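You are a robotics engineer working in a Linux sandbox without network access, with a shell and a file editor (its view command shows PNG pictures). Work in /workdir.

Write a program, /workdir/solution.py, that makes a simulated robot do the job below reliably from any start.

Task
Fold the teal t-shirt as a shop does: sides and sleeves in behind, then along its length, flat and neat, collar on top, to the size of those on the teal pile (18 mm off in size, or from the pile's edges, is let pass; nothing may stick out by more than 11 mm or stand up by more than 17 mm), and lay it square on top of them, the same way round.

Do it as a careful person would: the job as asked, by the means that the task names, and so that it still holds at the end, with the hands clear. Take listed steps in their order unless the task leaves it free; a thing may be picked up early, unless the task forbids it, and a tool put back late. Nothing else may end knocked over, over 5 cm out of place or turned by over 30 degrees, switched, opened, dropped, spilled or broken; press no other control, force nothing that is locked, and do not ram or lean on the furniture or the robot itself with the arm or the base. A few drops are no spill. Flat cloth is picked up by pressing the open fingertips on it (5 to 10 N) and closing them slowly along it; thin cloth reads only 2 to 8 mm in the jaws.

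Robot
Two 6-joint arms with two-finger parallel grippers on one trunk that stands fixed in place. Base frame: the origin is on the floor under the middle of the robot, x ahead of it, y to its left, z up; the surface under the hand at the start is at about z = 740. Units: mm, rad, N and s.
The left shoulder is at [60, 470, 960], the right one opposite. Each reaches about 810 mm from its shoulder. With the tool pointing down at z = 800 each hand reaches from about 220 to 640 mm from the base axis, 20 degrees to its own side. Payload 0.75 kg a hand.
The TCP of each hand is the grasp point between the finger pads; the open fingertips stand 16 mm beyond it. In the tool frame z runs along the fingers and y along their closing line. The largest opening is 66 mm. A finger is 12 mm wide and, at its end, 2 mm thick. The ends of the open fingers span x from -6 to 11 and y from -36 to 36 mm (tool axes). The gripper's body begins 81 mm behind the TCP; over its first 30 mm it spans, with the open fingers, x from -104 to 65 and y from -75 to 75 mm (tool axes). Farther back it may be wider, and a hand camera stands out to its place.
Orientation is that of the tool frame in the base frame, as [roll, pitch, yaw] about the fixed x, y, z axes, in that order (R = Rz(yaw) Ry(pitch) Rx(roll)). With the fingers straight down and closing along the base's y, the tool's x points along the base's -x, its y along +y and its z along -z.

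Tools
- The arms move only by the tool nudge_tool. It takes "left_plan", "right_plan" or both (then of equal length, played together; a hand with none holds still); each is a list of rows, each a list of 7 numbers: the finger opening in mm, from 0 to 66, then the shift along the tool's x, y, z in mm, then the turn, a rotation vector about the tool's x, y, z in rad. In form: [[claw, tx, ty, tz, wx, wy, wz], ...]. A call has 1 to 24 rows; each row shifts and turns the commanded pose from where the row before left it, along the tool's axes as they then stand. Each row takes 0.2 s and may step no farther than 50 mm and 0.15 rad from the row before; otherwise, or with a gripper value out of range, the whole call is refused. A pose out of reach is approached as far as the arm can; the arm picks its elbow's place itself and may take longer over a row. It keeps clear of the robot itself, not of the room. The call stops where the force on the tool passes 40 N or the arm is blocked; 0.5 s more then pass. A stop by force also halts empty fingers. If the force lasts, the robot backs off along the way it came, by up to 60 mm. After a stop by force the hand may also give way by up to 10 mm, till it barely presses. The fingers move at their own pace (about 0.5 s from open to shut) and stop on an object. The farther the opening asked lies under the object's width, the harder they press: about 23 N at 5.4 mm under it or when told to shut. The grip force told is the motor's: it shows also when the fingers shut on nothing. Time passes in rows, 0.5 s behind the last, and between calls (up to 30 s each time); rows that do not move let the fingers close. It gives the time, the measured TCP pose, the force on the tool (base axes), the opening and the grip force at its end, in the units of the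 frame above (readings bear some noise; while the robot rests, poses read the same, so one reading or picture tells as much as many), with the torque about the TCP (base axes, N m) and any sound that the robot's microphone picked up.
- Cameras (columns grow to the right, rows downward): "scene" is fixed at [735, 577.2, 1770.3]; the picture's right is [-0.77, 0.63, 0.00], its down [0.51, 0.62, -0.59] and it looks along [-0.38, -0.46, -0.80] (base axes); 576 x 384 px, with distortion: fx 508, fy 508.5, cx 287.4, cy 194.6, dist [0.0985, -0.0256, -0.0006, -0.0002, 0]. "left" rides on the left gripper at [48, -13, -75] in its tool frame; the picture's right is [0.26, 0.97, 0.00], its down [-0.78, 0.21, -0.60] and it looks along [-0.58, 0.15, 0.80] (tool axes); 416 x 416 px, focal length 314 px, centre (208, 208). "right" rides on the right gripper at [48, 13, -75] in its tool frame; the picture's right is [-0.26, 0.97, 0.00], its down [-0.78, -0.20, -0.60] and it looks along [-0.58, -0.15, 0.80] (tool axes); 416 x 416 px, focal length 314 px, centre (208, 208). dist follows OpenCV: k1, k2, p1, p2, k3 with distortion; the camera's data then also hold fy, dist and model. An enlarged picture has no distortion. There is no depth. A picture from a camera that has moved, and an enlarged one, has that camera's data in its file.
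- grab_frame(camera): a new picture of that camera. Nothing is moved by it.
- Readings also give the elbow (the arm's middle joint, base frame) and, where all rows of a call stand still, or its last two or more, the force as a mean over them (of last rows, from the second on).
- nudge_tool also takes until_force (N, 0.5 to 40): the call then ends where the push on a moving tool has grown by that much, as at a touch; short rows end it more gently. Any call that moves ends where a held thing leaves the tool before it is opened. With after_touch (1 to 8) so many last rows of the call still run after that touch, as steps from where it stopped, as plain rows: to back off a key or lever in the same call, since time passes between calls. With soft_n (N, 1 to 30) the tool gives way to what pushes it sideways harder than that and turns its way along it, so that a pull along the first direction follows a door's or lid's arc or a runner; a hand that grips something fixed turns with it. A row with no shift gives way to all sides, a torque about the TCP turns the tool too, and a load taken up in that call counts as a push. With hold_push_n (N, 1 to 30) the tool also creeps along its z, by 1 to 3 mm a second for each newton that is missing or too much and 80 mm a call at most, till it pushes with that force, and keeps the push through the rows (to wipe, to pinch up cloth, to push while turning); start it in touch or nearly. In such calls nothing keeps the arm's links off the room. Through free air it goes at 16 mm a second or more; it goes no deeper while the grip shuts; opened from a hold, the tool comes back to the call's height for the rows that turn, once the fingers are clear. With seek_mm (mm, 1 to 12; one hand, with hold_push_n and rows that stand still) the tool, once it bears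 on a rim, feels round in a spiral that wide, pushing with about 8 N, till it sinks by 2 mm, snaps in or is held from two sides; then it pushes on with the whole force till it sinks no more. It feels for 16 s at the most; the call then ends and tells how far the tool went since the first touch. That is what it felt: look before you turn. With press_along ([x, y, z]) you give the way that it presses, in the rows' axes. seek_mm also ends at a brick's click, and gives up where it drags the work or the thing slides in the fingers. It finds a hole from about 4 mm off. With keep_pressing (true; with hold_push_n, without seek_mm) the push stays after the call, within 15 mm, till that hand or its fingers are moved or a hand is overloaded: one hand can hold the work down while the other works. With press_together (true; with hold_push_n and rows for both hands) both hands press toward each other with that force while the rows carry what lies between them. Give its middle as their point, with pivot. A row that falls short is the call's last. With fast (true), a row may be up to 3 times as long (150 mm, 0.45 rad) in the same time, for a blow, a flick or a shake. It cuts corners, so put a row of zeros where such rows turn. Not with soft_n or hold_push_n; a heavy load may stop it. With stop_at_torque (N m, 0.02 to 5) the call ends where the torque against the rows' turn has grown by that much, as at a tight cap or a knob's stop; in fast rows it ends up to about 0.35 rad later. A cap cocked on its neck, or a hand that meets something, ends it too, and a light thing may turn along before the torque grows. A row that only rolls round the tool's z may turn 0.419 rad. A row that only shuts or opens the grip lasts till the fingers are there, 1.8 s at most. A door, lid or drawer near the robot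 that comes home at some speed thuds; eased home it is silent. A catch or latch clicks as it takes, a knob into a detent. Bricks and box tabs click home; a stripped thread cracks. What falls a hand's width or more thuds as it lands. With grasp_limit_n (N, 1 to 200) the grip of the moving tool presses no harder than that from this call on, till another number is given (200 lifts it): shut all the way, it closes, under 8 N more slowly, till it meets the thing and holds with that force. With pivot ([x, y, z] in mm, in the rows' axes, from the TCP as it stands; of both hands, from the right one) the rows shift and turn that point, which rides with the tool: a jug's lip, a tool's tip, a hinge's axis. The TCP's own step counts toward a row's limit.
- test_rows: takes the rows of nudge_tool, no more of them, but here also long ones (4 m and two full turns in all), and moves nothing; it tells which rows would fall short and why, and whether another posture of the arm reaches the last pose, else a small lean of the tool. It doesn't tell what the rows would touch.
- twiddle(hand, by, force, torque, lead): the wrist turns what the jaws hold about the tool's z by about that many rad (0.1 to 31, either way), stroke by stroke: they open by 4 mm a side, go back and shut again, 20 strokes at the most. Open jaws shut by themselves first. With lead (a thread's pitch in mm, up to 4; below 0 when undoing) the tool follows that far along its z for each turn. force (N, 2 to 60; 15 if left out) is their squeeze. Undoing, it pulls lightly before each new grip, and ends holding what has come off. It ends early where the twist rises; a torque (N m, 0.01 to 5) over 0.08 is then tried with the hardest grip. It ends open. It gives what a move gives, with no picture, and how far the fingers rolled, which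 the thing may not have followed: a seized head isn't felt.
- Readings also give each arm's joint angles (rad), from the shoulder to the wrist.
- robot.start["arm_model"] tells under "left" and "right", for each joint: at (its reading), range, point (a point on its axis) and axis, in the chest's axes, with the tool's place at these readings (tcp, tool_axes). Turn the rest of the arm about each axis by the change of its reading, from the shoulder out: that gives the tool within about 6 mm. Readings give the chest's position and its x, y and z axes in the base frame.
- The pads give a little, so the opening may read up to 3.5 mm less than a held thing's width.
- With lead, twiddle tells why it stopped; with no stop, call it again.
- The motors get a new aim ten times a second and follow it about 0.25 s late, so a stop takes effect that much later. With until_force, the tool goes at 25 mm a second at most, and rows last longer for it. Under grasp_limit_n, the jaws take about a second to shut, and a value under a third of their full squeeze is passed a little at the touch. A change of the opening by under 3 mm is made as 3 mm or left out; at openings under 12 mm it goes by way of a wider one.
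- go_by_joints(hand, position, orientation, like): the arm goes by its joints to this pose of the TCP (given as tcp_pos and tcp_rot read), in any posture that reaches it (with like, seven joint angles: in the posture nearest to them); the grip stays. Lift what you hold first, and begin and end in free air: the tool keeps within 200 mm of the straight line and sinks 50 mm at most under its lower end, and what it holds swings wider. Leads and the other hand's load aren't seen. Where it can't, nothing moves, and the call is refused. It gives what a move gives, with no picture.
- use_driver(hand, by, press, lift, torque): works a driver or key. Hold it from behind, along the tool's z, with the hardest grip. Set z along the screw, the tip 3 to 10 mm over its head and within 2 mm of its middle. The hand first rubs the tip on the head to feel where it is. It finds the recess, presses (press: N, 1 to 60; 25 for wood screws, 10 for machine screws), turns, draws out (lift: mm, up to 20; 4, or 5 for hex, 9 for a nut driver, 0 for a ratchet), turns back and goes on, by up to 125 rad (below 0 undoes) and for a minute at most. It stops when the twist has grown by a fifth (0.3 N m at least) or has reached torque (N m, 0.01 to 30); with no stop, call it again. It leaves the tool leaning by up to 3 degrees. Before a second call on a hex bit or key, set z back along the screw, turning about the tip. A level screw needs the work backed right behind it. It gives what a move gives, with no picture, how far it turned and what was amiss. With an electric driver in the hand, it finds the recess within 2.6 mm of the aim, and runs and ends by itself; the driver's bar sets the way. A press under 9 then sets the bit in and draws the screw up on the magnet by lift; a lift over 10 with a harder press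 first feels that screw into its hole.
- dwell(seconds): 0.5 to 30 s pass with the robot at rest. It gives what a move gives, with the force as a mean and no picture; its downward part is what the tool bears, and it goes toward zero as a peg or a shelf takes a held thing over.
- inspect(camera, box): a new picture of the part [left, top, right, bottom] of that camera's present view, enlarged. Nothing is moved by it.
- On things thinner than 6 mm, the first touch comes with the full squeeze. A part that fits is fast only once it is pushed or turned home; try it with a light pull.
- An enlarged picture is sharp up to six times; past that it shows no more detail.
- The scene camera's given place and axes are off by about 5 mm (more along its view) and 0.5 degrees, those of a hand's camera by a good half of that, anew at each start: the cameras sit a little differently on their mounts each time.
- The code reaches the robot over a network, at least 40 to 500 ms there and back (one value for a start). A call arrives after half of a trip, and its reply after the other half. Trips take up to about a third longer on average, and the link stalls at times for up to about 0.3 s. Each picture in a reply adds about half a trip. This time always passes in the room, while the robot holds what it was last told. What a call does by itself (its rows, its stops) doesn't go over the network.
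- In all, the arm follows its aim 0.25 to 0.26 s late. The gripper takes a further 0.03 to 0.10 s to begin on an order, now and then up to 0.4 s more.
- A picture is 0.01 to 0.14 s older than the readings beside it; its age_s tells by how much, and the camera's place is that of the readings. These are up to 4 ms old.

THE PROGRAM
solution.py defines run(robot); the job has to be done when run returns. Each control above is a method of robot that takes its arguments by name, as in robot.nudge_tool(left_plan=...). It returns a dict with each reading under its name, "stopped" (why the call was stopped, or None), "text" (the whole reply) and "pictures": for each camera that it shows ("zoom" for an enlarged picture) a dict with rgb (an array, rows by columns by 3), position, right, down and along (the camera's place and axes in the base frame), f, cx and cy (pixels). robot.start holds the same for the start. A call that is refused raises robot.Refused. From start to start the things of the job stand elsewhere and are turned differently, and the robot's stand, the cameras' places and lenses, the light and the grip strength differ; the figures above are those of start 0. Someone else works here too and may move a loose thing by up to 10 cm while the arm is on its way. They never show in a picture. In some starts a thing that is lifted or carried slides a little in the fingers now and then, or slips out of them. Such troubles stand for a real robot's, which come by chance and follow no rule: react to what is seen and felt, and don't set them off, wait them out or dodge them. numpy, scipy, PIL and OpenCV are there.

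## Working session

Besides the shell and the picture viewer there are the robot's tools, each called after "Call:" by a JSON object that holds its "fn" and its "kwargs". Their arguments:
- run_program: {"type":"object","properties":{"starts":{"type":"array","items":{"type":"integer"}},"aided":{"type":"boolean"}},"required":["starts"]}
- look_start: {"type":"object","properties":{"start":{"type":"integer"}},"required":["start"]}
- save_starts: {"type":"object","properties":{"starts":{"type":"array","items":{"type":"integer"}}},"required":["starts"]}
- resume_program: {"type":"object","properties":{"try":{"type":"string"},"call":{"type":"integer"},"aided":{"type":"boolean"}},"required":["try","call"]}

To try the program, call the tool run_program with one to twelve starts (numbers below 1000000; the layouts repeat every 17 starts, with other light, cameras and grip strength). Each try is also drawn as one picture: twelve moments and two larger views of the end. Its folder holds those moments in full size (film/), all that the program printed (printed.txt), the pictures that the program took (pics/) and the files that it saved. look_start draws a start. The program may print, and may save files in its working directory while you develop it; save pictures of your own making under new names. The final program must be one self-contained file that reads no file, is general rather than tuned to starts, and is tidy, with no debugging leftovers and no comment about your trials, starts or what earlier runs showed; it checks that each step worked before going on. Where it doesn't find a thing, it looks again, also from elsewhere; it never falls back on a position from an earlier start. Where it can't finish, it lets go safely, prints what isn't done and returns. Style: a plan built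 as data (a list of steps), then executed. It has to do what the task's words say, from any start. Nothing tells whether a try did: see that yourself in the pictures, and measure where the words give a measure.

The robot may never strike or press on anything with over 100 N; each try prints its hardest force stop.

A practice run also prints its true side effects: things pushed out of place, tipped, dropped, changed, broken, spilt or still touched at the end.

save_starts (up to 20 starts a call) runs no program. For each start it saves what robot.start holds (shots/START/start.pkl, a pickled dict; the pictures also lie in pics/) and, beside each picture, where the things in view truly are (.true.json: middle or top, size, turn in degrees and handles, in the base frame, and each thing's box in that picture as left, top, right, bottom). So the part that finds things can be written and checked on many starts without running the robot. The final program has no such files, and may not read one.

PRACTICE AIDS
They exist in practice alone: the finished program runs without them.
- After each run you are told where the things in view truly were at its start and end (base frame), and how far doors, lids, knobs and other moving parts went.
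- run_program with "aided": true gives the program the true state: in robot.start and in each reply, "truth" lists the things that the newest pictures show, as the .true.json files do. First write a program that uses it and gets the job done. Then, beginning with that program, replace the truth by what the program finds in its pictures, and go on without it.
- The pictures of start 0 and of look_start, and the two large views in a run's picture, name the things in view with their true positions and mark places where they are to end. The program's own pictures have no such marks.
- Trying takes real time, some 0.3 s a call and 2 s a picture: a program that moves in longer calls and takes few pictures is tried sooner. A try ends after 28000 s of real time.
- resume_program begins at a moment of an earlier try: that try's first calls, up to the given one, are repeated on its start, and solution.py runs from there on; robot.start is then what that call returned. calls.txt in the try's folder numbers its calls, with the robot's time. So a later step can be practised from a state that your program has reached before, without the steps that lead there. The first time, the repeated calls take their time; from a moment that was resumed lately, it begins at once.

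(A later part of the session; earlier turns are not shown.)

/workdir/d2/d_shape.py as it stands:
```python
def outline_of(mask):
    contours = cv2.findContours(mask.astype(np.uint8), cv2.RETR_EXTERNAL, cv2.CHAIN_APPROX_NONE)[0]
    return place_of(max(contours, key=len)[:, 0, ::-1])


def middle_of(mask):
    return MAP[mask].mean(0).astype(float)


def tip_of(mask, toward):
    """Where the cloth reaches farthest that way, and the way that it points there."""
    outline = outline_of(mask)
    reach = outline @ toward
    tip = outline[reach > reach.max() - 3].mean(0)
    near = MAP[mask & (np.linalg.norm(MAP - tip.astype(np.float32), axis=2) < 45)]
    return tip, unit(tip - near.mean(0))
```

View /tmp/a.png

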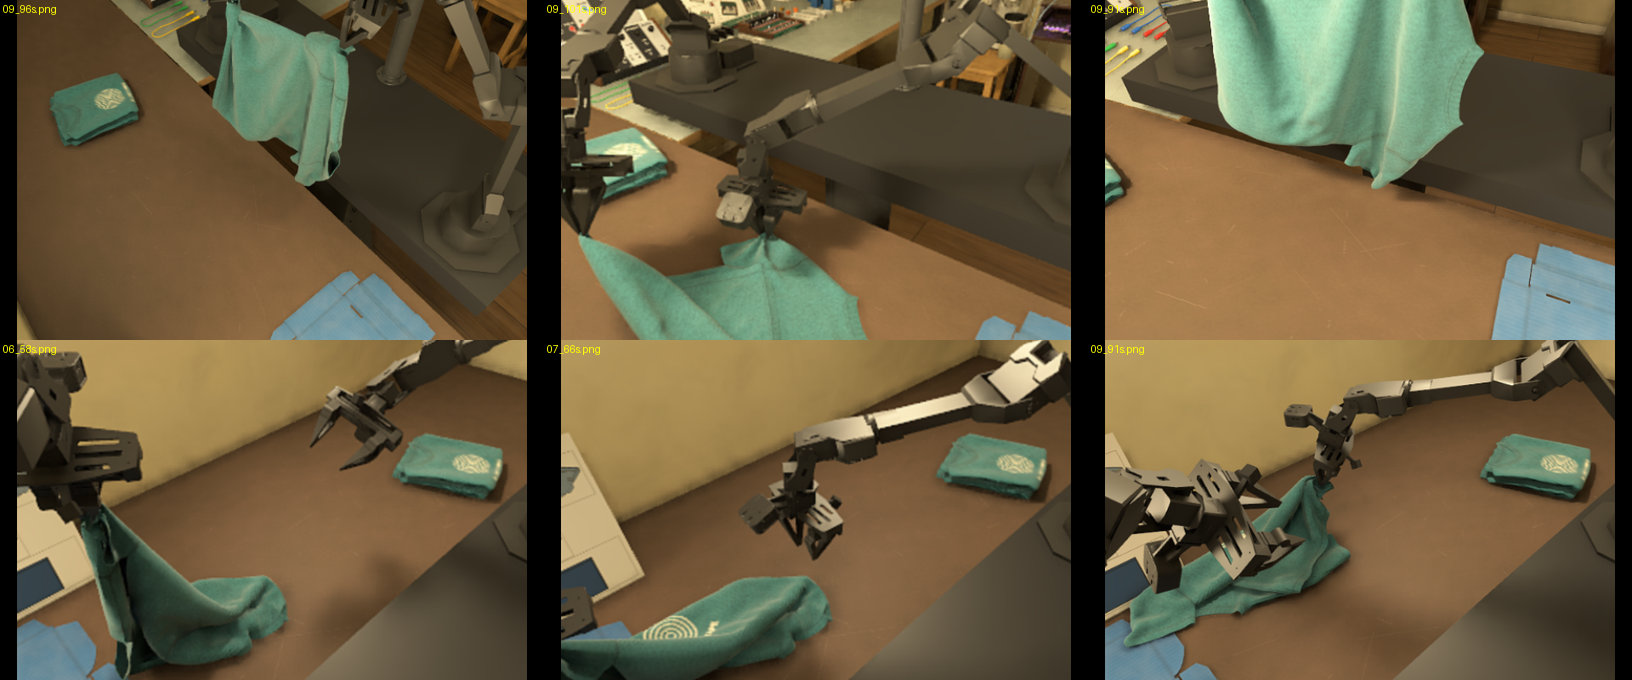

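```bash
cd /workdir; ls; cat b.sh; wc -l d2/*; cat d2/a_kin.py d2/b_arms.py
```

```text
__pycache__
b.sh
d2
dev
g.py
mk.sh
mock.py
mont.py
pics
runs
shots
solution.py
start0
#!/bin/bash
cd /workdir; ./mk.sh d2/a_kin.py d2/c_view.py d2/b_arms.py d2/d_shape.py d2/dev.py "$@"
  141 d2/a_kin.py
   93 d2/b_arms.py
  194 d2/c_view.py
   18 d2/d_shape.py
   38 d2/dev.py
   43 d2/e5.py
   50 d2/e6.py
  577 total
import numpy as np
import cv2
from scipy import ndimage, optimize
from scipy.spatial.transform import Rotation

HANDS = ('left', 'right')
UP = np.array([0., 0., 1.])
TABLE = 740.
SHOULDER = {'left': np.array([60., 470., 960.]), 'right': np.array([60., -470., 960.])}
UPPER_ARM, FOREARM, WRIST, BEND = 305.85, 300., 199.7, 0.196
LIMITS = np.array([[-2.95, 2.95], [-1.7, 1.21], [0.55, 3.], [-2.3, 2.3], [0.15, 2.1], [-2.9, 2.9]])
FINGERTIP, OPEN = 16., 66.
CAMERA = {'left': (np.array([48., -13., -75.]), np.array([[.26, .97, 0.], [-.78, .21, -.6], [-.58, .15, .8]]).T),
          'right': (np.array([48., 13., -75.]), np.array([[-.26, .97, 0.], [-.78, -.2, -.6], [-.58, -.15, .8]]).T)}


def unit(v):
    v = np.asarray(v, float)
    return v / max(np.linalg.norm(v), 1e-9)


def way(angle):
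    return np.array([np.cos(angle), np.sin(angle)])


def angle_of(v):
    return float(np.arctan2(v[1], v[0]))


def across(v):
    return np.array([-v[1], v[0]])


def wrap(angle):
    return (angle + np.pi) % (2 * np.pi) - np.pi


def turn(vector):
    return Rotation.from_rotvec(vector).as_matrix()


def at(xy, height):
    return np.array([xy[0], xy[1], TABLE + height])


def azimuth(hand, p):
    return angle_of(np.asarray(p[:2]) - SHOULDER[hand][:2])


def pose(p, lean=(0., 0.), yaw=0.):
    """A tool pose as six numbers: its place, the way its fingers lean from straight down, and its yaw."""
    return np.array([*p, *lean, yaw], float)


def axes(q):
    return turn([q[4], -q[3], 0.]) @ turn([0., 0., q[5]]) @ np.diag([-1., 1., -1.])


def pose_of(hand, p, rot):
    z = rot[:, 2]
    lean = unit(z[:2]) * np.arccos(np.clip(-z[2], -1, 1))
    y = turn([lean[1], -lean[0], 0.]).T @ rot[:, 1]
    ahead = azimuth(hand, p - WRIST * z)
    return pose(p, lean, ahead + wrap(angle_of(y) - np.pi / 2 - ahead))


def joints(hand, q):
    """The arm's joint angles at a pose, or None beyond its reach."""
    rot = axes(q)
    w = q[:3] - rot[:, 2] * WRIST - SHOULDER[hand]
    d = np.linalg.norm(w)
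    if not 60 < d < UPPER_ARM + FOREARM - 0.5:
        return None
    rise = np.arctan2(w[2], np.hypot(w[0], w[1]))
    upper = rise + np.arccos((UPPER_ARM ** 2 + d * d - FOREARM ** 2) / (2 * UPPER_ARM * d))
    fore = rise - np.arccos((FOREARM ** 2 + d * d - UPPER_ARM ** 2) / (2 * FOREARM * d))
    m = (turn([0., 0., angle_of(w)]) @ turn([0., -fore, 0.])).T @ rot @ np.array([[0, 0, -1.], [0, 1, 0], [1, 0, 0]])
    wrist = np.arctan2(m[1, 0], -m[2, 0]), np.arccos(np.clip(m[0, 0], -1, 1)), np.arctan2(m[0, 1], m[0, 2])
    return np.array([angle_of(w), np.pi / 2 - upper - BEND, upper + BEND - fore, *wrist])


def tool_at(shoulder, j):
    """The TCP's place and axes at these joint angles; takes one posture or many."""
    base, upper, fore = j[..., 0], j[..., 1] + BEND, j[..., 1] + j[..., 2] - np.pi / 2
    out = UPPER_ARM * np.sin(upper) + FOREARM * np.cos(fore)
    wrist = np.stack([out * np.cos(base), out * np.sin(base), UPPER_ARM * np.cos(upper) - FOREARM * np.sin(fore)], -1)
    rot = (Rotation.from_euler('ZY', np.stack([base, fore], -1)) * Rotation.from_euler('XYX', j[..., 3:])).as_matrix()
    rot = rot @ np.array([[0, 0, 1.], [0, 1, 0], [-1, 0, 0]])
    return shoulder + wrist + WRIST * rot[..., 2], rot


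def shifted(hand, q, offsets):
    """The pose that the tool has if the joints stand off by these angles."""
    j = joints(hand, q)
    if j is None:
        return q
    moved = pose_of(hand, *tool_at(SHOULDER[hand], j + offsets))
    moved[5] = q[5] + wrap(moved[5] - q[5])
    return moved


def reaches(hand, q):
    j = joints(hand, q)
    return j is not None and np.minimum(j - LIMITS[:, 0], LIMITS[:, 1] - j).min() > 0


def within_reach(hand, q):
    """The pose, leaning outward as far as the arm needs to get there."""
    outward = way(azimuth(hand, q))
    for extra in np.arange(0., 2.2, 0.02):
        leaning = pose(q[:3], q[3:5] + extra * outward, q[5])
        if reaches(hand, leaning):
            return leaning
    return q


def looking(hand, eye, target, down):
    """The pose that puts a hand's camera at eye, looking at target, with the picture's bottom toward down."""
    along = unit(np.asarray(target, float) - eye)
    down = np.append(down, 0.)
    down = unit(down - along * (down @ along))
    u, _, v = np.linalg.svd(CAMERA[hand][1])
    rot = np.column_stack([np.cross(down, along), down, along]) @ (u @ v).T
    return pose_of(hand, np.asarray(eye, float) - rot @ CAMERA[hand][0], rot)


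def pinch_pose(hand, xy, line, height=0., yaw_near=None, lean_along=None):
    """Fingertips level at xy, closing across line, leaning along it as little as reach allows."""
    ahead = azimuth(hand, xy)
    near = ahead if yaw_near is None else yaw_near
    yaws = sorted((ahead + wrap(angle_of(line) + k * np.pi - ahead) for k in (0, 1)), key=lambda a: abs(a - near))
    for tilt in np.arange(0., 0.9, 0.05):
        for yaw in yaws:
            for lean in (tilt, -tilt) if tilt < 0.56 else (tilt,):
                q = pose(at(xy, height), way(yaw) * lean, yaw)
                q[:3] -= FINGERTIP * axes(q)[:, 2]
                if reaches(hand, q + pose([0, 0, 60])) and reaches(hand, q + pose([0, 0, -15])):
                    return q
    return None


class Trouble(Exception):
    """A step did not have its effect."""


def twist(a, b):
    return 20 * Rotation.from_matrix(axes(a).T @ axes(a + (b - a) / 20)).magnitude()


def apart(a, b):
    return np.linalg.norm((a - b)[:3]) + 200 * Rotation.from_matrix(axes(a).T @ axes(b)).magnitude()


class Arms:
    """Moves the hands along true poses in the base frame, and looks through their cameras."""

    def __init__(self, robot):
        self.robot, self.reading, self.calibration = robot, robot.start, Calibration()
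        self.command = {h: self.read(h) for h in HANDS}
        self.gap = {h: OPEN if self.reading[h + '_finger_gap'] > 15 else 0. for h in HANDS}

    def read(self, hand):
        rot = Rotation.from_euler('xyz', self.reading[hand + '_tcp_rot']).as_matrix()
        return pose_of(hand, np.array(self.reading[hand + '_tcp_pos'], float), rot)

    def where(self, hand):
        return shifted(hand, self.read(hand), self.calibration.offsets(hand))

    def aim(self, hand, rise=0.):
        return shifted(hand, self.command[hand], self.calibration.offsets(hand)) + pose([0, 0, rise])

    def command_for(self, hand, q):
        return shifted(hand, within_reach(hand, q), -self.calibration.offsets(hand))

    def holds(self, hand):
        return self.gap[hand] == 0 and self.reading[hand + '_finger_gap'] > 0.5

    def view(self, hand):
        view = View(hand, self.robot.grab_frame(camera=hand)['pictures'][hand], self.read(hand))
        self.calibration.correct([view])
        keep_view(view)  # DEV
        return view

    def play(self, tracks, **options):
        """Plays equally long lists of (commanded pose, gap), one for each hand named."""
        count, done, short = len(next(iter(tracks.values()))), 0, 0
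        while done < count:
            size, plans = min(24, count - done), {}
            for hand, track in tracks.items():
                before, rows = self.command[hand], []
                for q, gap in track[done:done + size]:
                    rot = axes(before)
                    rows.append([float(v) for v in (gap, *(rot.T @ (q - before)[:3]),
                                                    *Rotation.from_matrix(rot.T @ axes(q)).as_rotvec())])
                    before = q
                plans[hand + '_plan'] = rows
            self.reading = self.robot.nudge_tool(**plans, **options)
            off = [max(apart(self.read(h), track[done + k][0]) for h, track in tracks.items()) for k in range(size)]
            last = size - 1 if off[-1] < 60 else int(np.argmin(off))
            for hand, track in tracks.items():
                self.command[hand], self.gap[hand] = track[done + last][0].copy(), track[done + last][1]
            note_move(self, tracks, off[-1])  # DEV
            short += off[-1] >= 60
            if self.reading['stopped'] or short > 2:
                self.command.update({h: self.read(h) for h in tracks})
                raise Trouble(self.reading['stopped'] or 'a hand fell short of its aim')
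            done += last + 1

    def move(self, step=45., gaps=None, rest=0, **paths):
        """Takes the hands together through lists of poses; the fingers go to gaps as they set off."""
        gaps = {h: (gaps or {}).get(h, self.gap[h]) for h in paths}
        paths = {h: [self.aim(h)] + list(np.atleast_2d(p)) for h, p in paths.items()}
        tracks = {h: [(self.command[h], gaps[h])] for h in paths}
        for leg in range(len(next(iter(paths.values()))) - 1):
            ends = {h: (p[leg], p[leg + 1]) for h, p in paths.items()}
            count = 1 + int(max(max(np.linalg.norm((b - a)[:3]) / step, twist(a, b) / 0.125) for a, b in ends.values()))
            for k in range(1, count + 1):
                pairs = {h: (tracks[h][-1][0], self.command_for(h, a + (b - a) * k / count)) for h, (a, b) in ends.items()}
                parts = 1 + int(max(max(np.linalg.norm((b - a)[:3]) / 49, twist(a, b) / 0.142) for a, b in pairs.values()))
                for hand, (a, b) in pairs.items():
                    tracks[hand] += [(a + (b - a) * i / parts, gaps[hand]) for i in range(1, parts + 1)]
        self.play({h: track[1:] + track[-1:] * rest for h, track in tracks.items()})

    def pinch(self, hand, q, width=44., push=7.):
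        """Presses the open fingertips on the cloth under pose q and closes them along it."""
        self.move(gaps={hand: width}, step=40., **{hand: [q + pose([0, 0, 60]), q + pose([0, 0, 16])]})
        goal = self.command[hand] + (q - self.where(hand)) + pose([0, 0, 4])
        widths = [width] * 2 + [width * k / 6 for k in range(5, -1, -1)]
        track = [(goal - pose([0, 0, 0.2 * k]), gap) for k, gap in enumerate(widths)]
        self.play({hand: track + track[-1:]}, hold_push_n=push, press_along=[float(v) for v in axes(goal).T @ -UP])
        self.command[hand][2] = self.read(hand)[2] - 10
        log('   pinch miss', (self.where(hand) - q).round(2))  # DEV
```

```bash
cd /workdir; cat d2/c_view.py d2/d_shape.py d2/dev.py d2/e6.py
```

```text
CELL = 2.
CORNER = np.array([100., -900.])
MAP_SHAPE = (420, 760)
FINGER_OUTLINES = ([(0, 102), (118, 99), (118, 152), (0, 366)], [(312, 151), (416, 212), (416, 416), (338, 416), (294, 190)])
TABLE_TINT = np.array([0.35, -0.4])


def place_of(cells):
    return CORNER + CELL * np.asarray(cells, float)


def cell_of(xy):
    return (np.asarray(xy, float) - CORNER) / CELL


MAP = place_of(np.moveaxis(np.indices(MAP_SHAPE), 0, -1)).astype(np.float32)


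def disc(radius):
    size = 2 * int(round(radius / CELL)) + 1
    return cv2.getStructuringElement(cv2.MORPH_ELLIPSE, (size, size))


def grown(mask, radius):
    return cv2.dilate(mask.astype(np.uint8), disc(radius)) > 0


def shrunk(mask, radius):
    return cv2.erode(mask.astype(np.uint8), disc(radius), borderValue=0) > 0


def blurred(image, sigma, mask=None):
    if mask is None:
        return cv2.GaussianBlur(image.astype(np.float32), (0, 0), sigma)
    return blurred(image * mask, sigma) / (blurred(mask, sigma) + 1e-4)


class View:
    """A picture of a hand's camera, with its colours as red and blue against green, and its light."""

    def __init__(self, hand, picture, q):
        self.hand, self.joints, self.read_tcp = hand, joints(hand, q), q[:3]
        self.eye = np.array(picture['position'], float)
        self.rot = np.column_stack([picture[k] for k in ('right', 'down', 'along')]).astype(float)
        self.mount = axes(q).T @ (self.eye - q[:3]), axes(q).T @ self.rot
        self.focal, self.centre = float(picture['f']), np.array([picture['cx'], picture['cy']], float) - 0.5
        self.rgb = np.asarray(picture['rgb'])  # DEV
        clear = np.ones(picture['rgb'].shape[:2], np.uint8)
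        for outline in FINGER_OUTLINES:
            cv2.fillPoly(clear, [np.array(outline, np.int32)], 0)
        self.clear = clear if hand == 'left' else clear[:, ::-1].copy()
        logs = np.log(blurred(np.asarray(picture['rgb']), 0.7) + 4)
        self.colours = np.dstack([logs[..., 0] - logs[..., 1], logs[..., 2] - logs[..., 1], logs[..., 1]])
        brown = (self.clear > 0) & (np.abs(self.colours[..., :2] - TABLE_TINT).max(2) < 0.17) & (logs[..., 1] > 3.9)
        if brown.mean() > 0.08:
            self.colours[..., :2] -= (np.median(self.colours[brown, :2], axis=0) - TABLE_TINT).astype(np.float32)

    def pixels(self, xy, height=0.):
        d = (xy - self.eye[:2]).astype(np.float32) @ self.rot[:2].astype(np.float32)
        d += ((TABLE + height - self.eye[2]) * self.rot[2]).astype(np.float32)
        return np.where(d[..., 2:] > 1, d[..., :2] / np.maximum(d[..., 2:], 1) * self.focal + self.centre, -9).astype(np.float32)

    def rays(self, xy):
        pixels = self.pixels(xy)
        return np.column_stack([(pixels - self.centre) / self.focal, np.ones(len(pixels))])

    def from_above(self, height=0.):
        """Red, blue and light as maps of the plane at that height, and where the maps are filled."""
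        pixels = self.pixels(MAP, height)
        colours = cv2.remap(self.colours, pixels, None, cv2.INTER_LINEAR, borderMode=cv2.BORDER_REPLICATE)
        steep = np.linalg.norm(MAP - self.eye[:2].astype(np.float32), axis=2) < 1.5 * (self.eye[2] - TABLE - height)
        return (*cv2.split(colours), (cv2.remap(self.clear, pixels, None, cv2.INTER_NEAREST) > 0) & steep)


def is_table(red, blue):
    return (np.abs(red - TABLE_TINT[0]) < 0.13) & (np.abs(blue - TABLE_TINT[1]) < 0.2)


def is_card(red, blue, light):
    return (red < -0.05) & (blue > -0.06) & (light > 4.2)


def is_teal(red, blue):
    return (red < 0.05) & (blue < -0.1 - 0.4 * np.maximum(red + 0.15, 0)) & (blue > -0.6)


def marks_of(view):
    """Scratches on the table and creases in flat card as a map, and the cells where they stand out."""
    red, blue, light, seen = view.from_above()
    fine = light - 3.2 - cv2.medianBlur(np.clip(light * 100 - 320, 0, 255).astype(np.uint8), 11).astype(np.float32) / 100
    marks = np.zeros(MAP_SHAPE, np.float32)
    for flat, sign in ((is_table(red, blue), 1), (is_card(red, blue, light), -1)):
        flat = shrunk(grown(flat & seen, 4), 12)
        if flat.sum() > 500:
            relief = (fine - blurred(fine, 5, flat)) * sign
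            marks += np.clip(relief / (1.48 * np.median(np.abs(relief[flat]))) - 1, 0, 7) * flat
    strength = cv2.cornerMinEigenVal(marks, 5)
    cells = np.argwhere((strength == cv2.dilate(strength, disc(14))) & (strength > 0.15))
    return marks, cells[np.argsort(-strength[tuple(cells.T)])[:50]], seen


def matches(a, b, reach, half=12):
    """Pairs of places on the maps of two views that show the same marks."""
    span, found = half + int(reach / CELL), []
    wide_a, wide_b = np.pad(a[0], span), np.pad(b[0], span)
    for i, j in a[1][b[2][tuple(a[1].T)]]:
        patch = wide_a[i + span - half:i + span + half + 1, j + span - half:j + span + half + 1]
        window = wide_b[i:i + 2 * span + 1, j:j + 2 * span + 1]
        energy = cv2.boxFilter(window ** 2, -1, patch.shape, normalize=False)[half:-half, half:-half]
        score = cv2.matchTemplate(window, patch, cv2.TM_CCORR) / np.sqrt((energy + 20) * ((patch ** 2).sum() + 20))
        u, v = np.unravel_index(score.argmax(), score.shape)
        if score[u, v] > 0.5 and 0 < min(u, v) and max(u, v) < len(score) - 1:
            peak = [(s[0] - s[2]) / (2 * (s[0] - 2 * s[1] + s[2]) - 1e-9) for s in (score[u - 1:u + 2, v], score[u, v - 1:v + 2])]
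            found.append([i, j, i + u + peak[0] + half - span, j + v + peak[1] + half - span])
    found = np.array(found, np.float32).reshape(-1, 2, 2)
    if len(found) >= 5:
        fit, good = cv2.estimateAffine2D(found[:, 0].copy(), found[:, 1].copy(), ransacReprojThreshold=2.2)
        if fit is not None and good.sum() >= 5 and np.abs(fit[:, :2] - np.eye(2)).max() < 0.25:
            return place_of(found[good[:, 0] > 0])
    return found[:0]


class Calibration:
    """Each arm's joint offsets and camera mount, found from marks that several views have in common."""
    SPREAD = np.array([*np.radians([1., .6, .6, 3., 2., 2., .3, .3, .3]), 2., 2., 2.])

    def __init__(self):
        self.values = np.zeros((2, 12))

    def offsets(self, hand):
        return (self.values[HANDS.index(hand)] * self.SPREAD)[:6]

    def cameras(self, views, values):
        own = values[[HANDS.index(v.hand) for v in views]] * self.SPREAD
        tcp, rot = tool_at(np.array([SHOULDER[v.hand] for v in views]), np.array([v.joints for v in views]) + own[:, :6])
        eye = tcp + np.einsum('nij,nj->ni', rot, np.array([v.mount[0] for v in views]) + own[:, 9:])
        return tcp, eye, rot @ turn(own[:, 6:9]) @ np.array([v.mount[1] for v in views])

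    def correct(self, views):
        for view, _, eye, rot in zip(views, *self.cameras(views, self.values)):
            view.eye, view.rot = eye, rot

    def fit(self, views, reach):
        """Refines the values and returns, for each hand, how many marks agree with them."""
        marks, owners, rays = [marks_of(v) for v in views], [], []
        for a in range(len(views)):
            for b in range(a):
                found = matches(marks[a], marks[b], reach)
                owners += [(a, b)] * len(found)
                rays += list(zip(views[a].rays(found[:, 0]), views[b].rays(found[:, 1])))
        if not owners:
            return dict.fromkeys(HANDS, 0)
        owners, rays, read = np.array(owners), np.array(rays), np.array([v.read_tcp for v in views])

        def misfit(values, loose):
            tcp, eye, rot = self.cameras(views, values.reshape(2, 12))
            ray, eye = np.einsum('nkij,nkj->nki', rot[owners], rays), eye[owners]
            hit = eye[..., :2] + ray[..., :2] * (TABLE + 0.5 - eye[..., 2:]) / ray[..., 2:]
            gap = hit[:, 0] - hit[:, 1]
            gap = gap / np.sqrt(1 + np.linalg.norm(gap, axis=1, keepdims=True) / loose) / loose ** 0.5
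            return np.concatenate([gap.ravel(), values, (tcp - read).ravel() / 15])

        for loose in (6., 1.):
            result = optimize.least_squares(misfit, self.values.ravel(), args=(loose,), loss='soft_l1', max_nfev=12)
            self.values = result.x.reshape(2, 12)
        self.correct(views)
        agree = np.linalg.norm(result.fun[:2 * len(owners)].reshape(-1, 2), axis=1) < 1.3
        log('  calib', len(owners), agree.sum(), np.degrees(self.offsets('left')).round(1), np.degrees(self.offsets('right')).round(1))  # DEV
        return {h: int(np.isin(owners[agree], [k for k, v in enumerate(views) if v.hand == h]).any(1).sum()) for h in HANDS}


class Map:
    """What several views show of the plane at one height, each place taken from the steepest view."""

    def __init__(self, views, height=0.):
        self.red, self.blue, self.light, weights = (np.zeros(MAP_SHAPE, np.float32) for _ in range(4))
        for view in views:
            red, blue, light, seen = view.from_above(height)
            off = np.linalg.norm(MAP - view.eye[:2].astype(np.float32), axis=2)
            weight = seen / (off + 0.35 * (view.eye[2] - TABLE))
            better = weight > weights
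            for ours, new in ((self.red, red), (self.blue, blue), (self.light, light), (weights, weight)):
                ours[better] = new[better]
        self.seen = weights > 0
        self.teal = grown(shrunk(self.seen & is_teal(self.red, self.blue), 4), 4)
        self.cloth = ndimage.binary_fill_holes(shrunk(grown(self.teal, 6), 6))

    def pieces(self, least=6000.):
        """The masks of the separate pieces of cloth, the largest first."""
        count, labels, stats, _ = cv2.connectedComponentsWithStats(self.cloth.astype(np.uint8))
        order = sorted(range(1, count), key=lambda k: -stats[k, 4])
        return [labels == k for k in order if stats[k, 4] * CELL ** 2 > least]


def outline_of(mask):
    contours = cv2.findContours(mask.astype(np.uint8), cv2.RETR_EXTERNAL, cv2.CHAIN_APPROX_NONE)[0]
    return place_of(max(contours, key=len)[:, 0, ::-1])


def middle_of(mask):
    return MAP[mask].mean(0).astype(float)


def tip_of(mask, toward):
    """Where the cloth reaches farthest that way, and the way that it points there."""
    outline = outline_of(mask)
    reach = outline @ toward
    tip = outline[reach > reach.max() - 3].mean(0)
    near = MAP[mask & (np.linalg.norm(MAP - tip.astype(np.float32), axis=2) < 45)]
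    return tip, unit(tip - near.mean(0))


import pickle, time
def log(*a):
    with open('log.txt','a') as f: print(*a,file=f)
CENTRES=[(481,137),(368,-62),(354,35),(353,-45),(352,-45),(439,-117),(393,-25),(523,88),(456,96),(423,118),(534,77),(432,64),(552,118),(475,42),(473,42),(490,-160),(544,92)]
BOX=[(433,480),(333,380),(333,480),(333,380),(333,380),(383,330),(383,330),(433,530),(433,430),(433,480),(433,530),(433,480),(433,480),(383,430),(383,430),(433,280),(433,480)]
def layout(t): return int(np.argmin(np.linalg.norm(np.array(CENTRES)-t['centre'][:2],axis=1)))
def note_move(s,tracks,off):
    r=s.reading
    log(' t',r['time_s'],r['stopped'] or '','SHORT' if off>=60 else '',*[f"| {h[0]} {s.where(h)[:3].round(0)} {s.where(h)[3:].round(2)} err {(s.read(h)-s.command[h])[:3].round(0)} Fz {r[h+'_ft_force'][2]} gap {r[h+'_finger_gap']}" for h in tracks])
KEPT=[]
def keep_view(v):
    KEPT.append({k:x for k,x in v.__dict__.items() if k not in ('colours','clear')})
    with open('views.pkl','ab') as f: pickle.dump(KEPT[-1],f)
    log('  view',len(KEPT)-1,v.hand)
def shirt_of(r):
    for t in r.get('truth') or []:
        if t['name']=='teal t-shirt': return t
def tell(robot,cams=('scene','left','right')):
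    for c in cams:
        t=shirt_of(robot.grab_frame(camera=c))
        if t:
            log('  TRUTH',{k:t[k] for k in t if k not in ('name','box','handles')}); return t
def draw(views,name=None,height=0.,pts=(),polys=(),box=None,zoom=1):
    out=np.zeros(MAP_SHAPE+(3,),'u1'); W=np.zeros(MAP_SHAPE)
    for v in views:
        seen=v.from_above(height)[3]; w=seen/(np.linalg.norm(MAP-v.eye[:2],axis=2)+0.35*(v.eye[2]-TABLE))
        im=cv2.remap(np.ascontiguousarray(v.rgb),v.pixels(MAP,height),None,cv2.INTER_LINEAR); b=w>W; out[b]=im[b]; W[b]=w[b]
    out=cv2.resize(out,None,fx=zoom,fy=zoom,interpolation=cv2.INTER_CUBIC)
    c=lambda p:tuple(int(round((t+.5)*zoom-.5)) for t in cell_of(p[:2])[::-1])
    for x in range(200,900,100):
        for y in range(-800,600,100): cv2.circle(out,c((x,y)),1 if y and x!=400 else 2,(255,255,0),-1)
    for k,p in enumerate(pts): cv2.circle(out,c(p),3,[(255,0,0),(255,0,255),(0,0,255),(255,255,255)][k%4],1)
    for k,P in enumerate(polys): cv2.polylines(out,[np.array([c(p) for p in P],'i4')],True,[(255,0,0),(255,0,255),(0,0,255)][k%3],1)
    if box is not None:
        (i0,j0),(i1,j1)=(np.clip(cell_of(b),0,None).astype(int)*zoom for b in (box[:2],box[2:])); out=out[i0:i1,j0:j1]
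    out=np.ascontiguousarray(out[::-1,::-1])
    if name: cv2.imwrite(name,out[...,::-1])
    return out
SURVEY=[((300,250,1250),(450,200),-2.4),((330,300,1150),(480,250),0),((450,250,1050),(500,300),0),((330,520,1200),(480,560),0),
        ((400,500,1250),(450,520),1.7),((330,330,1250),(480,200),1.57),((330,150,1250),(470,50),1.57)]
SIDE={'left':1,'right':-1}
def look(hand,eye,target,down=1.57):
    return looking(hand,np.array(eye,float),at(target,0),way(down*SIDE[hand]))
def survey(a):
    views=[]
    for eye,target,down in SURVEY:
        a.move(**{h:look(h,np.array(eye)*[1,s,1],np.array(target)*[1,s],down) for h,s in SIDE.items()})
        views+=[a.view(h) for h in HANDS]
    for reach in (70,16): log(a.calibration.fit(views,reach))
    return views
def hp(hand,p,yaw=None,tilt=0.4):
    az=azimuth(hand,p); return pose(p,way(az)*tilt,az if yaw is None else yaw)
def path(*ps): return {h:[p[h] for p in ps] for h in ps[0]}
def take(a,hand,tip,out,depth,width=44.):
    for off in (0,.25,-.25,.5,-.5,.8,-.8,1.2,-1.2):
        q=pinch_pose(hand,tip-out*depth,way(angle_of(out)+off))
        if q is not None: break
    log('TAKE',hand,tip.round(),out.round(2),off)
    a.move(gaps={hand:width},**{hand:q+pose([0,0,110])}); a.pinch(hand,q,width)
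def shirt_in(views,near):
    m=Map(views); return min(m.pieces(),key=lambda p:np.linalg.norm(MAP[p]-near,axis=1).min())
def run(robot):
    a=Arms(robot); t=shirt_of(robot.start); L=layout(t); log('layout',L)
    views=survey(a); draw(views,'m0.png')
    heap=max(Map(views[-4:]).pieces(),key=lambda p:middle_of(p)[1]); tip,out=tip_of(heap,way(1.57))
    a.move(left=look('left',[tip[0]-60,tip[1]+50,1020],tip),right=look('right',[380,-330,1100],[420,-100]))
    v=a.view('left'); tip,out=tip_of(shirt_in([v],tip),way(1.57)); draw([v],'m1.png',pts=[tip,t['own_corners'][3]])
    take(a,'left',tip,out,20)
    a.move(left=[a.aim('left',150)+pose([-20,-40,0]),hp('left',[390,-30,1200]),hp('left',[380,-70,1365])],rest=2)
    a.move(left=[hp('left',[380,-70,1320]),hp('left',[380,40,1255]),hp('left',[390,200,1130]),hp('left',[390,370,960])],step=42,
           right=[a.aim('right')]*2+[look('right',[380,-250,1080],[400,-60]),look('right',[370,-140,1060],[400,-40])])
    v=a.view('right'); tell(robot,('scene',)); m=shirt_in([v],np.array([390,100])); tip,out=tip_of(m,way(-1.57)); draw([v],'m2.png',pts=[tip])
    take(a,'right',tip,out,26)
    w=245; cy=115
    two=lambda x,z,w=w:dict(left=hp('left',[x,cy+w,z]),right=hp('right',[x,cy-w,z]))
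    a.move(rest=2,**path(dict(left=hp('left',[380,350,1080]),right=a.aim('right',150)),two(330,1200),two(290,1170)))
    tell(robot,('scene',))
    a.move(step=40,**path(two(300,1110),two(420,1040),two(590,870)))
    a.move(gaps={'left':OPEN},left=[a.aim('left'),a.aim('left',100)+pose([-30,0,0]),look('left',[340,150,1130],[360,40])])
    v=a.view('left'); tell(robot,('scene',)); m=shirt_in([v],np.array([450,50])); tip,out=tip_of(m,way(np.pi)); draw([v],'m3.png',pts=[tip])
    take(a,'left',tip,out,20)
    ys=190 if BOX[L][1]>=480 and BOX[L][0]>400 else 90; w=340; x1=725 if ys>100 else 630
    side=lambda x,z,dz=90,dx=0:dict(left=hp('left',[x,ys,z]),right=hp('right',[x-dx,ys-w,z-dz]))
    a.move(rest=2,**path(dict(left=a.aim('left',200)+pose([0,60,0]),right=a.aim('right',80)+pose([-60,-40,0])),side(360,1310),side(250,1310)))
    tell(robot,('scene',))
    a.move(step=40,**path(side(255,1265),side(400,1160),side(590,930,85,20),side(x1,775 if ys>100 else 850,0 if ys>100 else 75,95 if ys>100 else 10)))
    a.move(gaps=dict(left=OPEN,right=OPEN),**path({h:a.aim(h) for h in HANDS},{h:a.aim(h,100)+pose([-40,0,0]) for h in HANDS},dict(left=look('left',[430,230,1260],[460,100]),right=look('right',[430,-220,1260],[460,-120]))))
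    views=[a.view(h) for h in HANDS]; tell(robot); draw(views,'m4.png',zoom=2,box=np.array([150,-450,850,400]))
```

```bash
cd /workdir; cat g.py mk.sh mont.py; ls runs runs/009_start0; cat runs/009_start0/log.txt | cut -c1-260; cat runs/009_start0/calls.txt | tail -25 | cut -c1-200
```

```text
import sys,cv2,numpy as np,os
run=sys.argv[1]; starts=sys.argv[2].split(','); names=sys.argv[3].split(','); H=int(sys.argv[4]) if len(sys.argv)>4 else 300
rows=[]
for s in starts:
    row=[]
    for n in names:
        im=cv2.imread(f'/workdir/runs/{run}_start{s}/{n}.png')
        if im is None: continue
        if im.shape[:2]==(420,760): im=im[70:390,90:500]
        im=cv2.resize(im,(im.shape[1]*H//im.shape[0],H),interpolation=cv2.INTER_AREA); cv2.putText(im,f'{s} {n}',(3,12),0,0.45,(0,255,255)); row.append(im)
    if row: rows.append(np.hstack(row))
cols=int(sys.argv[5]) if len(sys.argv)>5 else 1
W=max(r.shape[1] for r in rows); rows=[np.pad(r,((0,0),(0,W-r.shape[1]),(0,0))) for r in rows]
while len(rows)%cols: rows.append(rows[0]*0)
cv2.imwrite('/tmp/a.png',np.vstack([np.hstack(rows[k:k+cols]) for k in range(0,len(rows),cols)]))
#!/bin/bash
cd /workdir; cat "$@" > solution.py; python3 -m py_compile solution.py && date
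import sys, glob, os
from PIL import Image, ImageDraw
def mont(files, out, cols=3, h=520):
    ims=[Image.open(f).convert('RGB') for f in files]
    ims=[i.resize((int(i.width*h/i.height),h),Image.LANCZOS) for i in ims]
    w=max(i.width for i in ims); rows=(len(ims)+cols-1)//cols
    M=Image.new('RGB',(w*min(cols,len(ims)),h*rows))
    for k,(i,f) in enumerate(zip(ims,files)):
        ImageDraw.Draw(i).text((3,3),os.path.basename(f),fill=(255,255,0))
        M.paste(i,(w*(k%cols),h*(k//cols)))
    M.save(out)
if __name__=='__main__':
    mont(sys.argv[4:],sys.argv[1],int(sys.argv[2]),int(sys.argv[3]))
runs:
002_start4
003_start0
004_start0
005_start0
005_start1
005_start15
005_start4
005_start6
005_start7
006_start0
006_start11
006_start13
006_start2
006_start8
006_start9
007_start0
007_start11
007_start13
007_start9
008_start0
008_start11
008_start13
008_start2
008_start8
008_start9
009_start0
009_start13
009_start4
009_start7
009_start9

runs/009_start0:
calls.txt
film
film.png
log.txt
m0.png
m1.png
m2.png
m3.png
m4.png
pics
printed.txt
solution.py
views.pkl
layout 0
 t 5.0   | l [ 328.  247. 1162.] [ 0.73  0.39 -2.55] err [-1.  2. -3.] Fz -1.9 gap 66.0 | r [ 329. -244. 1164.] [ 0.72 -0.38  2.53] err [-0.  1. -1.] Fz 1.1 gap 66.0
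  view 0 left
  view 1 right
 t 10.2   | l [ 354.  290. 1065.] [-0.29 -0.11 -0.29] err [-2. -0.  0.] Fz -1.2 gap 66.0 | r [ 352. -290. 1065.] [-0.29  0.13  0.29] err [-4. -0.  0.] Fz -1.7 gap 66.0
  view 2 left
  view 3 right
 t 12.0   | l [460. 267. 960.] [-0.49  0.14 -0.22] err [ 1.  3. -1.] Fz -1.2 gap 66.0 | r [ 459. -266.  962.] [-0.49 -0.13  0.22] err [ 0. -2.  1.] Fz -1.7 gap 66.0
  view 4 left
  view 5 right
 t 14.6   | l [ 356.  529. 1107.] [-0.35  0.07 -0.25] err [ 3.  1. -7.] Fz -2.2 gap 66.0 | r [ 353. -530. 1103.] [-0.34 -0.06  0.24] err [  0.  -2. -11.] Fz 0.7 gap 66.0
  view 6 left
  view 7 right
 t 18.6   | l [ 410.  502. 1158.] [ 0.16 -0.61  1.4 ] err [ 1.  3. -3.] Fz 1.5 gap 66.0 | r [ 410. -503. 1157.] [ 0.16  0.62 -1.41] err [ 1. -5. -4.] Fz 2.1 gap 66.0
  view 8 left
  view 9 right
 t 20.6   | l [ 352.  305. 1166.] [ 0.21 -0.89  1.17] err [-2.  2. -2.] Fz 1.4 gap 66.0 | r [ 355. -313. 1167.] [ 0.2   0.9  -1.18] err [ 1. -9. -0.] Fz 1.1 gap 66.0
  view 10 left
  view 11 right
 t 22.4   | l [ 347.  129. 1164.] [ 0.2  -0.83  1.19] err [-6.  0. -2.] Fz -1.6 gap 66.0 | r [ 347. -133. 1164.] [ 0.19  0.84 -1.19] err [-5. -4. -2.] Fz -2.1 gap 66.0
  view 12 left
  view 13 right
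  calib 338 320 [-2.1  0.2 -0.5  5.4  2.1  2.3] [ 0.1 -0.4  0.3 -0.8  2.7 -1.2]
{'left': 171, 'right': 154}
  calib 544 495 [-2.1  0.4 -0.5  5.4  2.   2.4] [ 0.2 -0.3  0.2 -0.8  2.7 -1.2]
{'left': 330, 'right': 215}
 t 28.3   | l [468. 301. 933.] [ 0.15 -0.82  1.22] err [-6. -6. -1.] Fz -0.1 gap 66.0 | r [ 384. -277. 1032.] [ 0.05  1.22 -1.23] err [-3.  0.  5.] Fz 0.6 gap 66.0
  view 14 left
TAKE left [516. 277.] [0.26 0.97] 0
 t 34.0   | l [506. 264. 872.] [ 0.01 -0.07 -1.58] err [-2.  2.  1.] Fz 0.0 gap 43.9
 t 35.0   | l [510. 259. 866.] [-0.01 -0.   -1.82] err [-1.  1.  0.] Fz -0.3 gap 43.9
 t 36.4   | l [515. 256. 775.] [ 0.01 -0.   -1.83] err [ 5. -2.  3.] Fz 0.8 gap 43.9
 t 40.2   | l [513. 257. 758.] [ 0.01 -0.01 -1.84] err [ 7. -2.  2.] Fz 8.1 gap 3.4
   pinch miss [ 2.19 -0.97  1.65  0.01 -0.01 -0.  ]
 t 45.7   | l [ 387.  -76. 1352.] [ 0.78 -1.29 -1.04] err [  7.  -7. -13.] Fz -0.5 gap 3.4
 t 46.7   | l [ 387.  -76. 1353.] [ 0.78 -1.29 -1.04] err [  7.  -7. -12.] Fz -0.6 gap 3.4
 t 52.2   | l [ 392.  229. 1100.] [ 0.31 -0.22 -0.63] err [ 2.  0. -2.] Fz 0.9 gap 3.4 | r [ 381. -188. 1002.] [ 0.04  1.13 -1.27] err [-2. -2.  3.] Fz 0.4 gap 66.0
 t 53.8   | l [394. 368. 963.] [ 0.38 -0.12 -0.29] err [ 4. -2.  3.] Fz -0.7 gap 3.4 | r [ 376. -112.  978.] [ 0.06  0.95 -1.27] err [-2. -3.  2.] Fz 0.1 gap 66.0
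  view 15 right
  TRUTH {'centre': [425.0, 187.0, 787.0], 'corners': [[334.0, -50.0, 756.0], [443.0, -31.0, 746.0], [473.0, 322.0, 783.0], [381.0, 372.0, 948.0]], 'top_z': 964.0, 'own_corners': [[443.0, 116.0, 766.0], [340.0, -42.0, 742.0], [442.0, 98.0, 741.0], [385.0, 372.0
TAKE right [352. -54.] [-0.19 -0.98] 0
 t 59.5   | r [357. -32. 869.] [0.   0.   1.36] err [ 0. -4.  3.] Fz -0.1 gap 43.9
 t 60.9   | r [361. -29. 779.] [0.01 0.01 1.37] err [ 4. -1.  7.] Fz 1.4 gap 43.9
 t 64.5   | r [355. -25. 761.] [0.   0.   1.38] err [2. 3. 9.] Fz 6.2 gap 2.1
   pinch miss [-1.52  3.2   5.25  0.    0.    0.01]
 t 68.4   | l [ 290.  360. 1172.] [ 0.37 -0.17 -0.45] err [-0.  0.  2.] Fz 2.1 gap 3.4 | r [ 290. -134. 1169.] [0.22 0.32 0.98] err [ 0. -4. -1.] Fz 1.6 gap 2.1
  TRUTH {'centre': [314.0, 114.0, 1029.0], 'corners': [[278.0, 366.0, 1157.0], [273.0, -135.0, 1126.0], [298.0, -146.0, 1147.0], [324.0, 351.0, 1153.0]], 'top_z': 1173.0, 'own_corners': [[280.0, 63.0, 911.0], [276.0, -134.0, 1116.0], [332.0, -6.0, 832.0], [283
 t 71.8   | l [586. 356. 870.] [ 0.38 -0.08 -0.22] err [-4. -5. -0.] Fz -0.1 gap 3.4 | r [ 583. -127.  868.] [0.33 0.22 0.58] err [-7.  3. -2.] Fz -0.3 gap 2.1
 t 76.9   | l [ 346.  123. 1042.] [ 0.04 -0.9   1.27] err [ 2.  2. -3.] Fz -0.5 gap 66.0
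  view 16 left
  TRUTH {'centre': [553.0, 111.0, 756.0], 'corners': [[376.0, -21.0, 748.0], [600.0, -126.0, 844.0], [651.0, 353.0, 745.0], [496.0, 307.0, 742.0]], 'top_z': 857.0, 'own_corners': [[424.0, 67.0, 750.0], [558.0, -124.0, 820.0], [381.0, -10.0, 741.0], [601.0, 371
TAKE left [369.   7.] [-1.   -0.07] 0
 t 80.6   | l [390.  13. 866.] [-0.    0.01  0.08] err [ 1.  5. -0.] Fz -0.7 gap 43.9
 t 82.0   | l [393.   9. 778.] [0.01 0.   0.08] err [5. 0. 6.] Fz 1.0 gap 43.9
 t 90.6   | l [393.   7. 759.] [ 0.01 -0.01  0.07] err [ 9. -1.  6.] Fz 8.8 gap 6.2
   pinch miss [ 4.01 -1.69  3.06  0.01 -0.01 -0.  ]
 t 95.4   | l [ 253.  187. 1310.] [ 0.22 -0.32 -0.98] err [ 3. -3. -0.] Fz 2.5 gap 3.1 | r [ 248. -153. 1220.] [0.2  0.34 1.03] err [-2. -3. -0.] Fz 2.0 gap 2.1
  TRUTH {'centre': [266.0, 57.0, 1075.0], 'corners': [[257.0, 218.0, 1024.0], [235.0, -152.0, 1208.0], [337.0, -148.0, 941.0], [306.0, 246.0, 1115.0]], 'top_z': 1305.0, 'own_corners': [[313.0, -153.0, 944.0], [243.0, -134.0, 1209.0], [251.0, 193.0, 1287.0], [2
 t 100.6   | l [724. 184. 781.] [ 0.67 -0.29 -0.41] err [-1. -7.  6.] Fz 1.3 gap 3.1 | r [ 623. -146.  776.] [0.34 0.21 0.52] err [-7.  4.  1.] Fz 1.0 gap 2.1
 t 106.1   | l [ 438.  205. 1166.] [ 0.02 -0.87  1.28] err [ 3.  1. -8.] Fz -2.4 gap 66.0 | r [ 434. -200. 1163.] [ 0.03  0.83 -1.28] err [ -0.  -2. -10.] Fz -0.3 gap 66.0
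  view 17 left
  view 18 right
  TRUTH {'centre': [557.0, 61.0, 750.0], 'corners': [[311.0, 146.0, 750.0], [451.0, -146.0, 746.0], [697.0, -131.0, 768.0], [745.0, 209.0, 755.0]], 'top_z': 786.0, 'own_corners': [[451.0, -146.0, 746.0], [700.0, -109.0, 744.0], [731.0, 184.0, 766.0], [306.0, 1
28 45.7 s nudge_tool
29 46.7 s nudge_tool
30 52.2 s nudge_tool
31 53.8 s nudge_tool
32 53.9 s grab_frame
33 54.1 s grab_frame
34 59.5 s nudge_tool
35 60.9 s nudge_tool
36 64.5 s nudge_tool
37 68.4 s nudge_tool
38 68.5 s grab_frame
39 71.8 s nudge_tool
40 76.9 s nudge_tool
41 77.0 s grab_frame
42 77.1 s grab_frame
43 80.6 s nudge_tool
44 82.0 s nudge_tool
45 90.6 s nudge_tool
46 95.4 s nudge_tool
47 95.5 s grab_frame
48 100.6 s nudge_tool
49 106.1 s nudge_tool
50 106.2 s grab_frame
51 106.3 s grab_frame
52 106.5 s grab_frame
```

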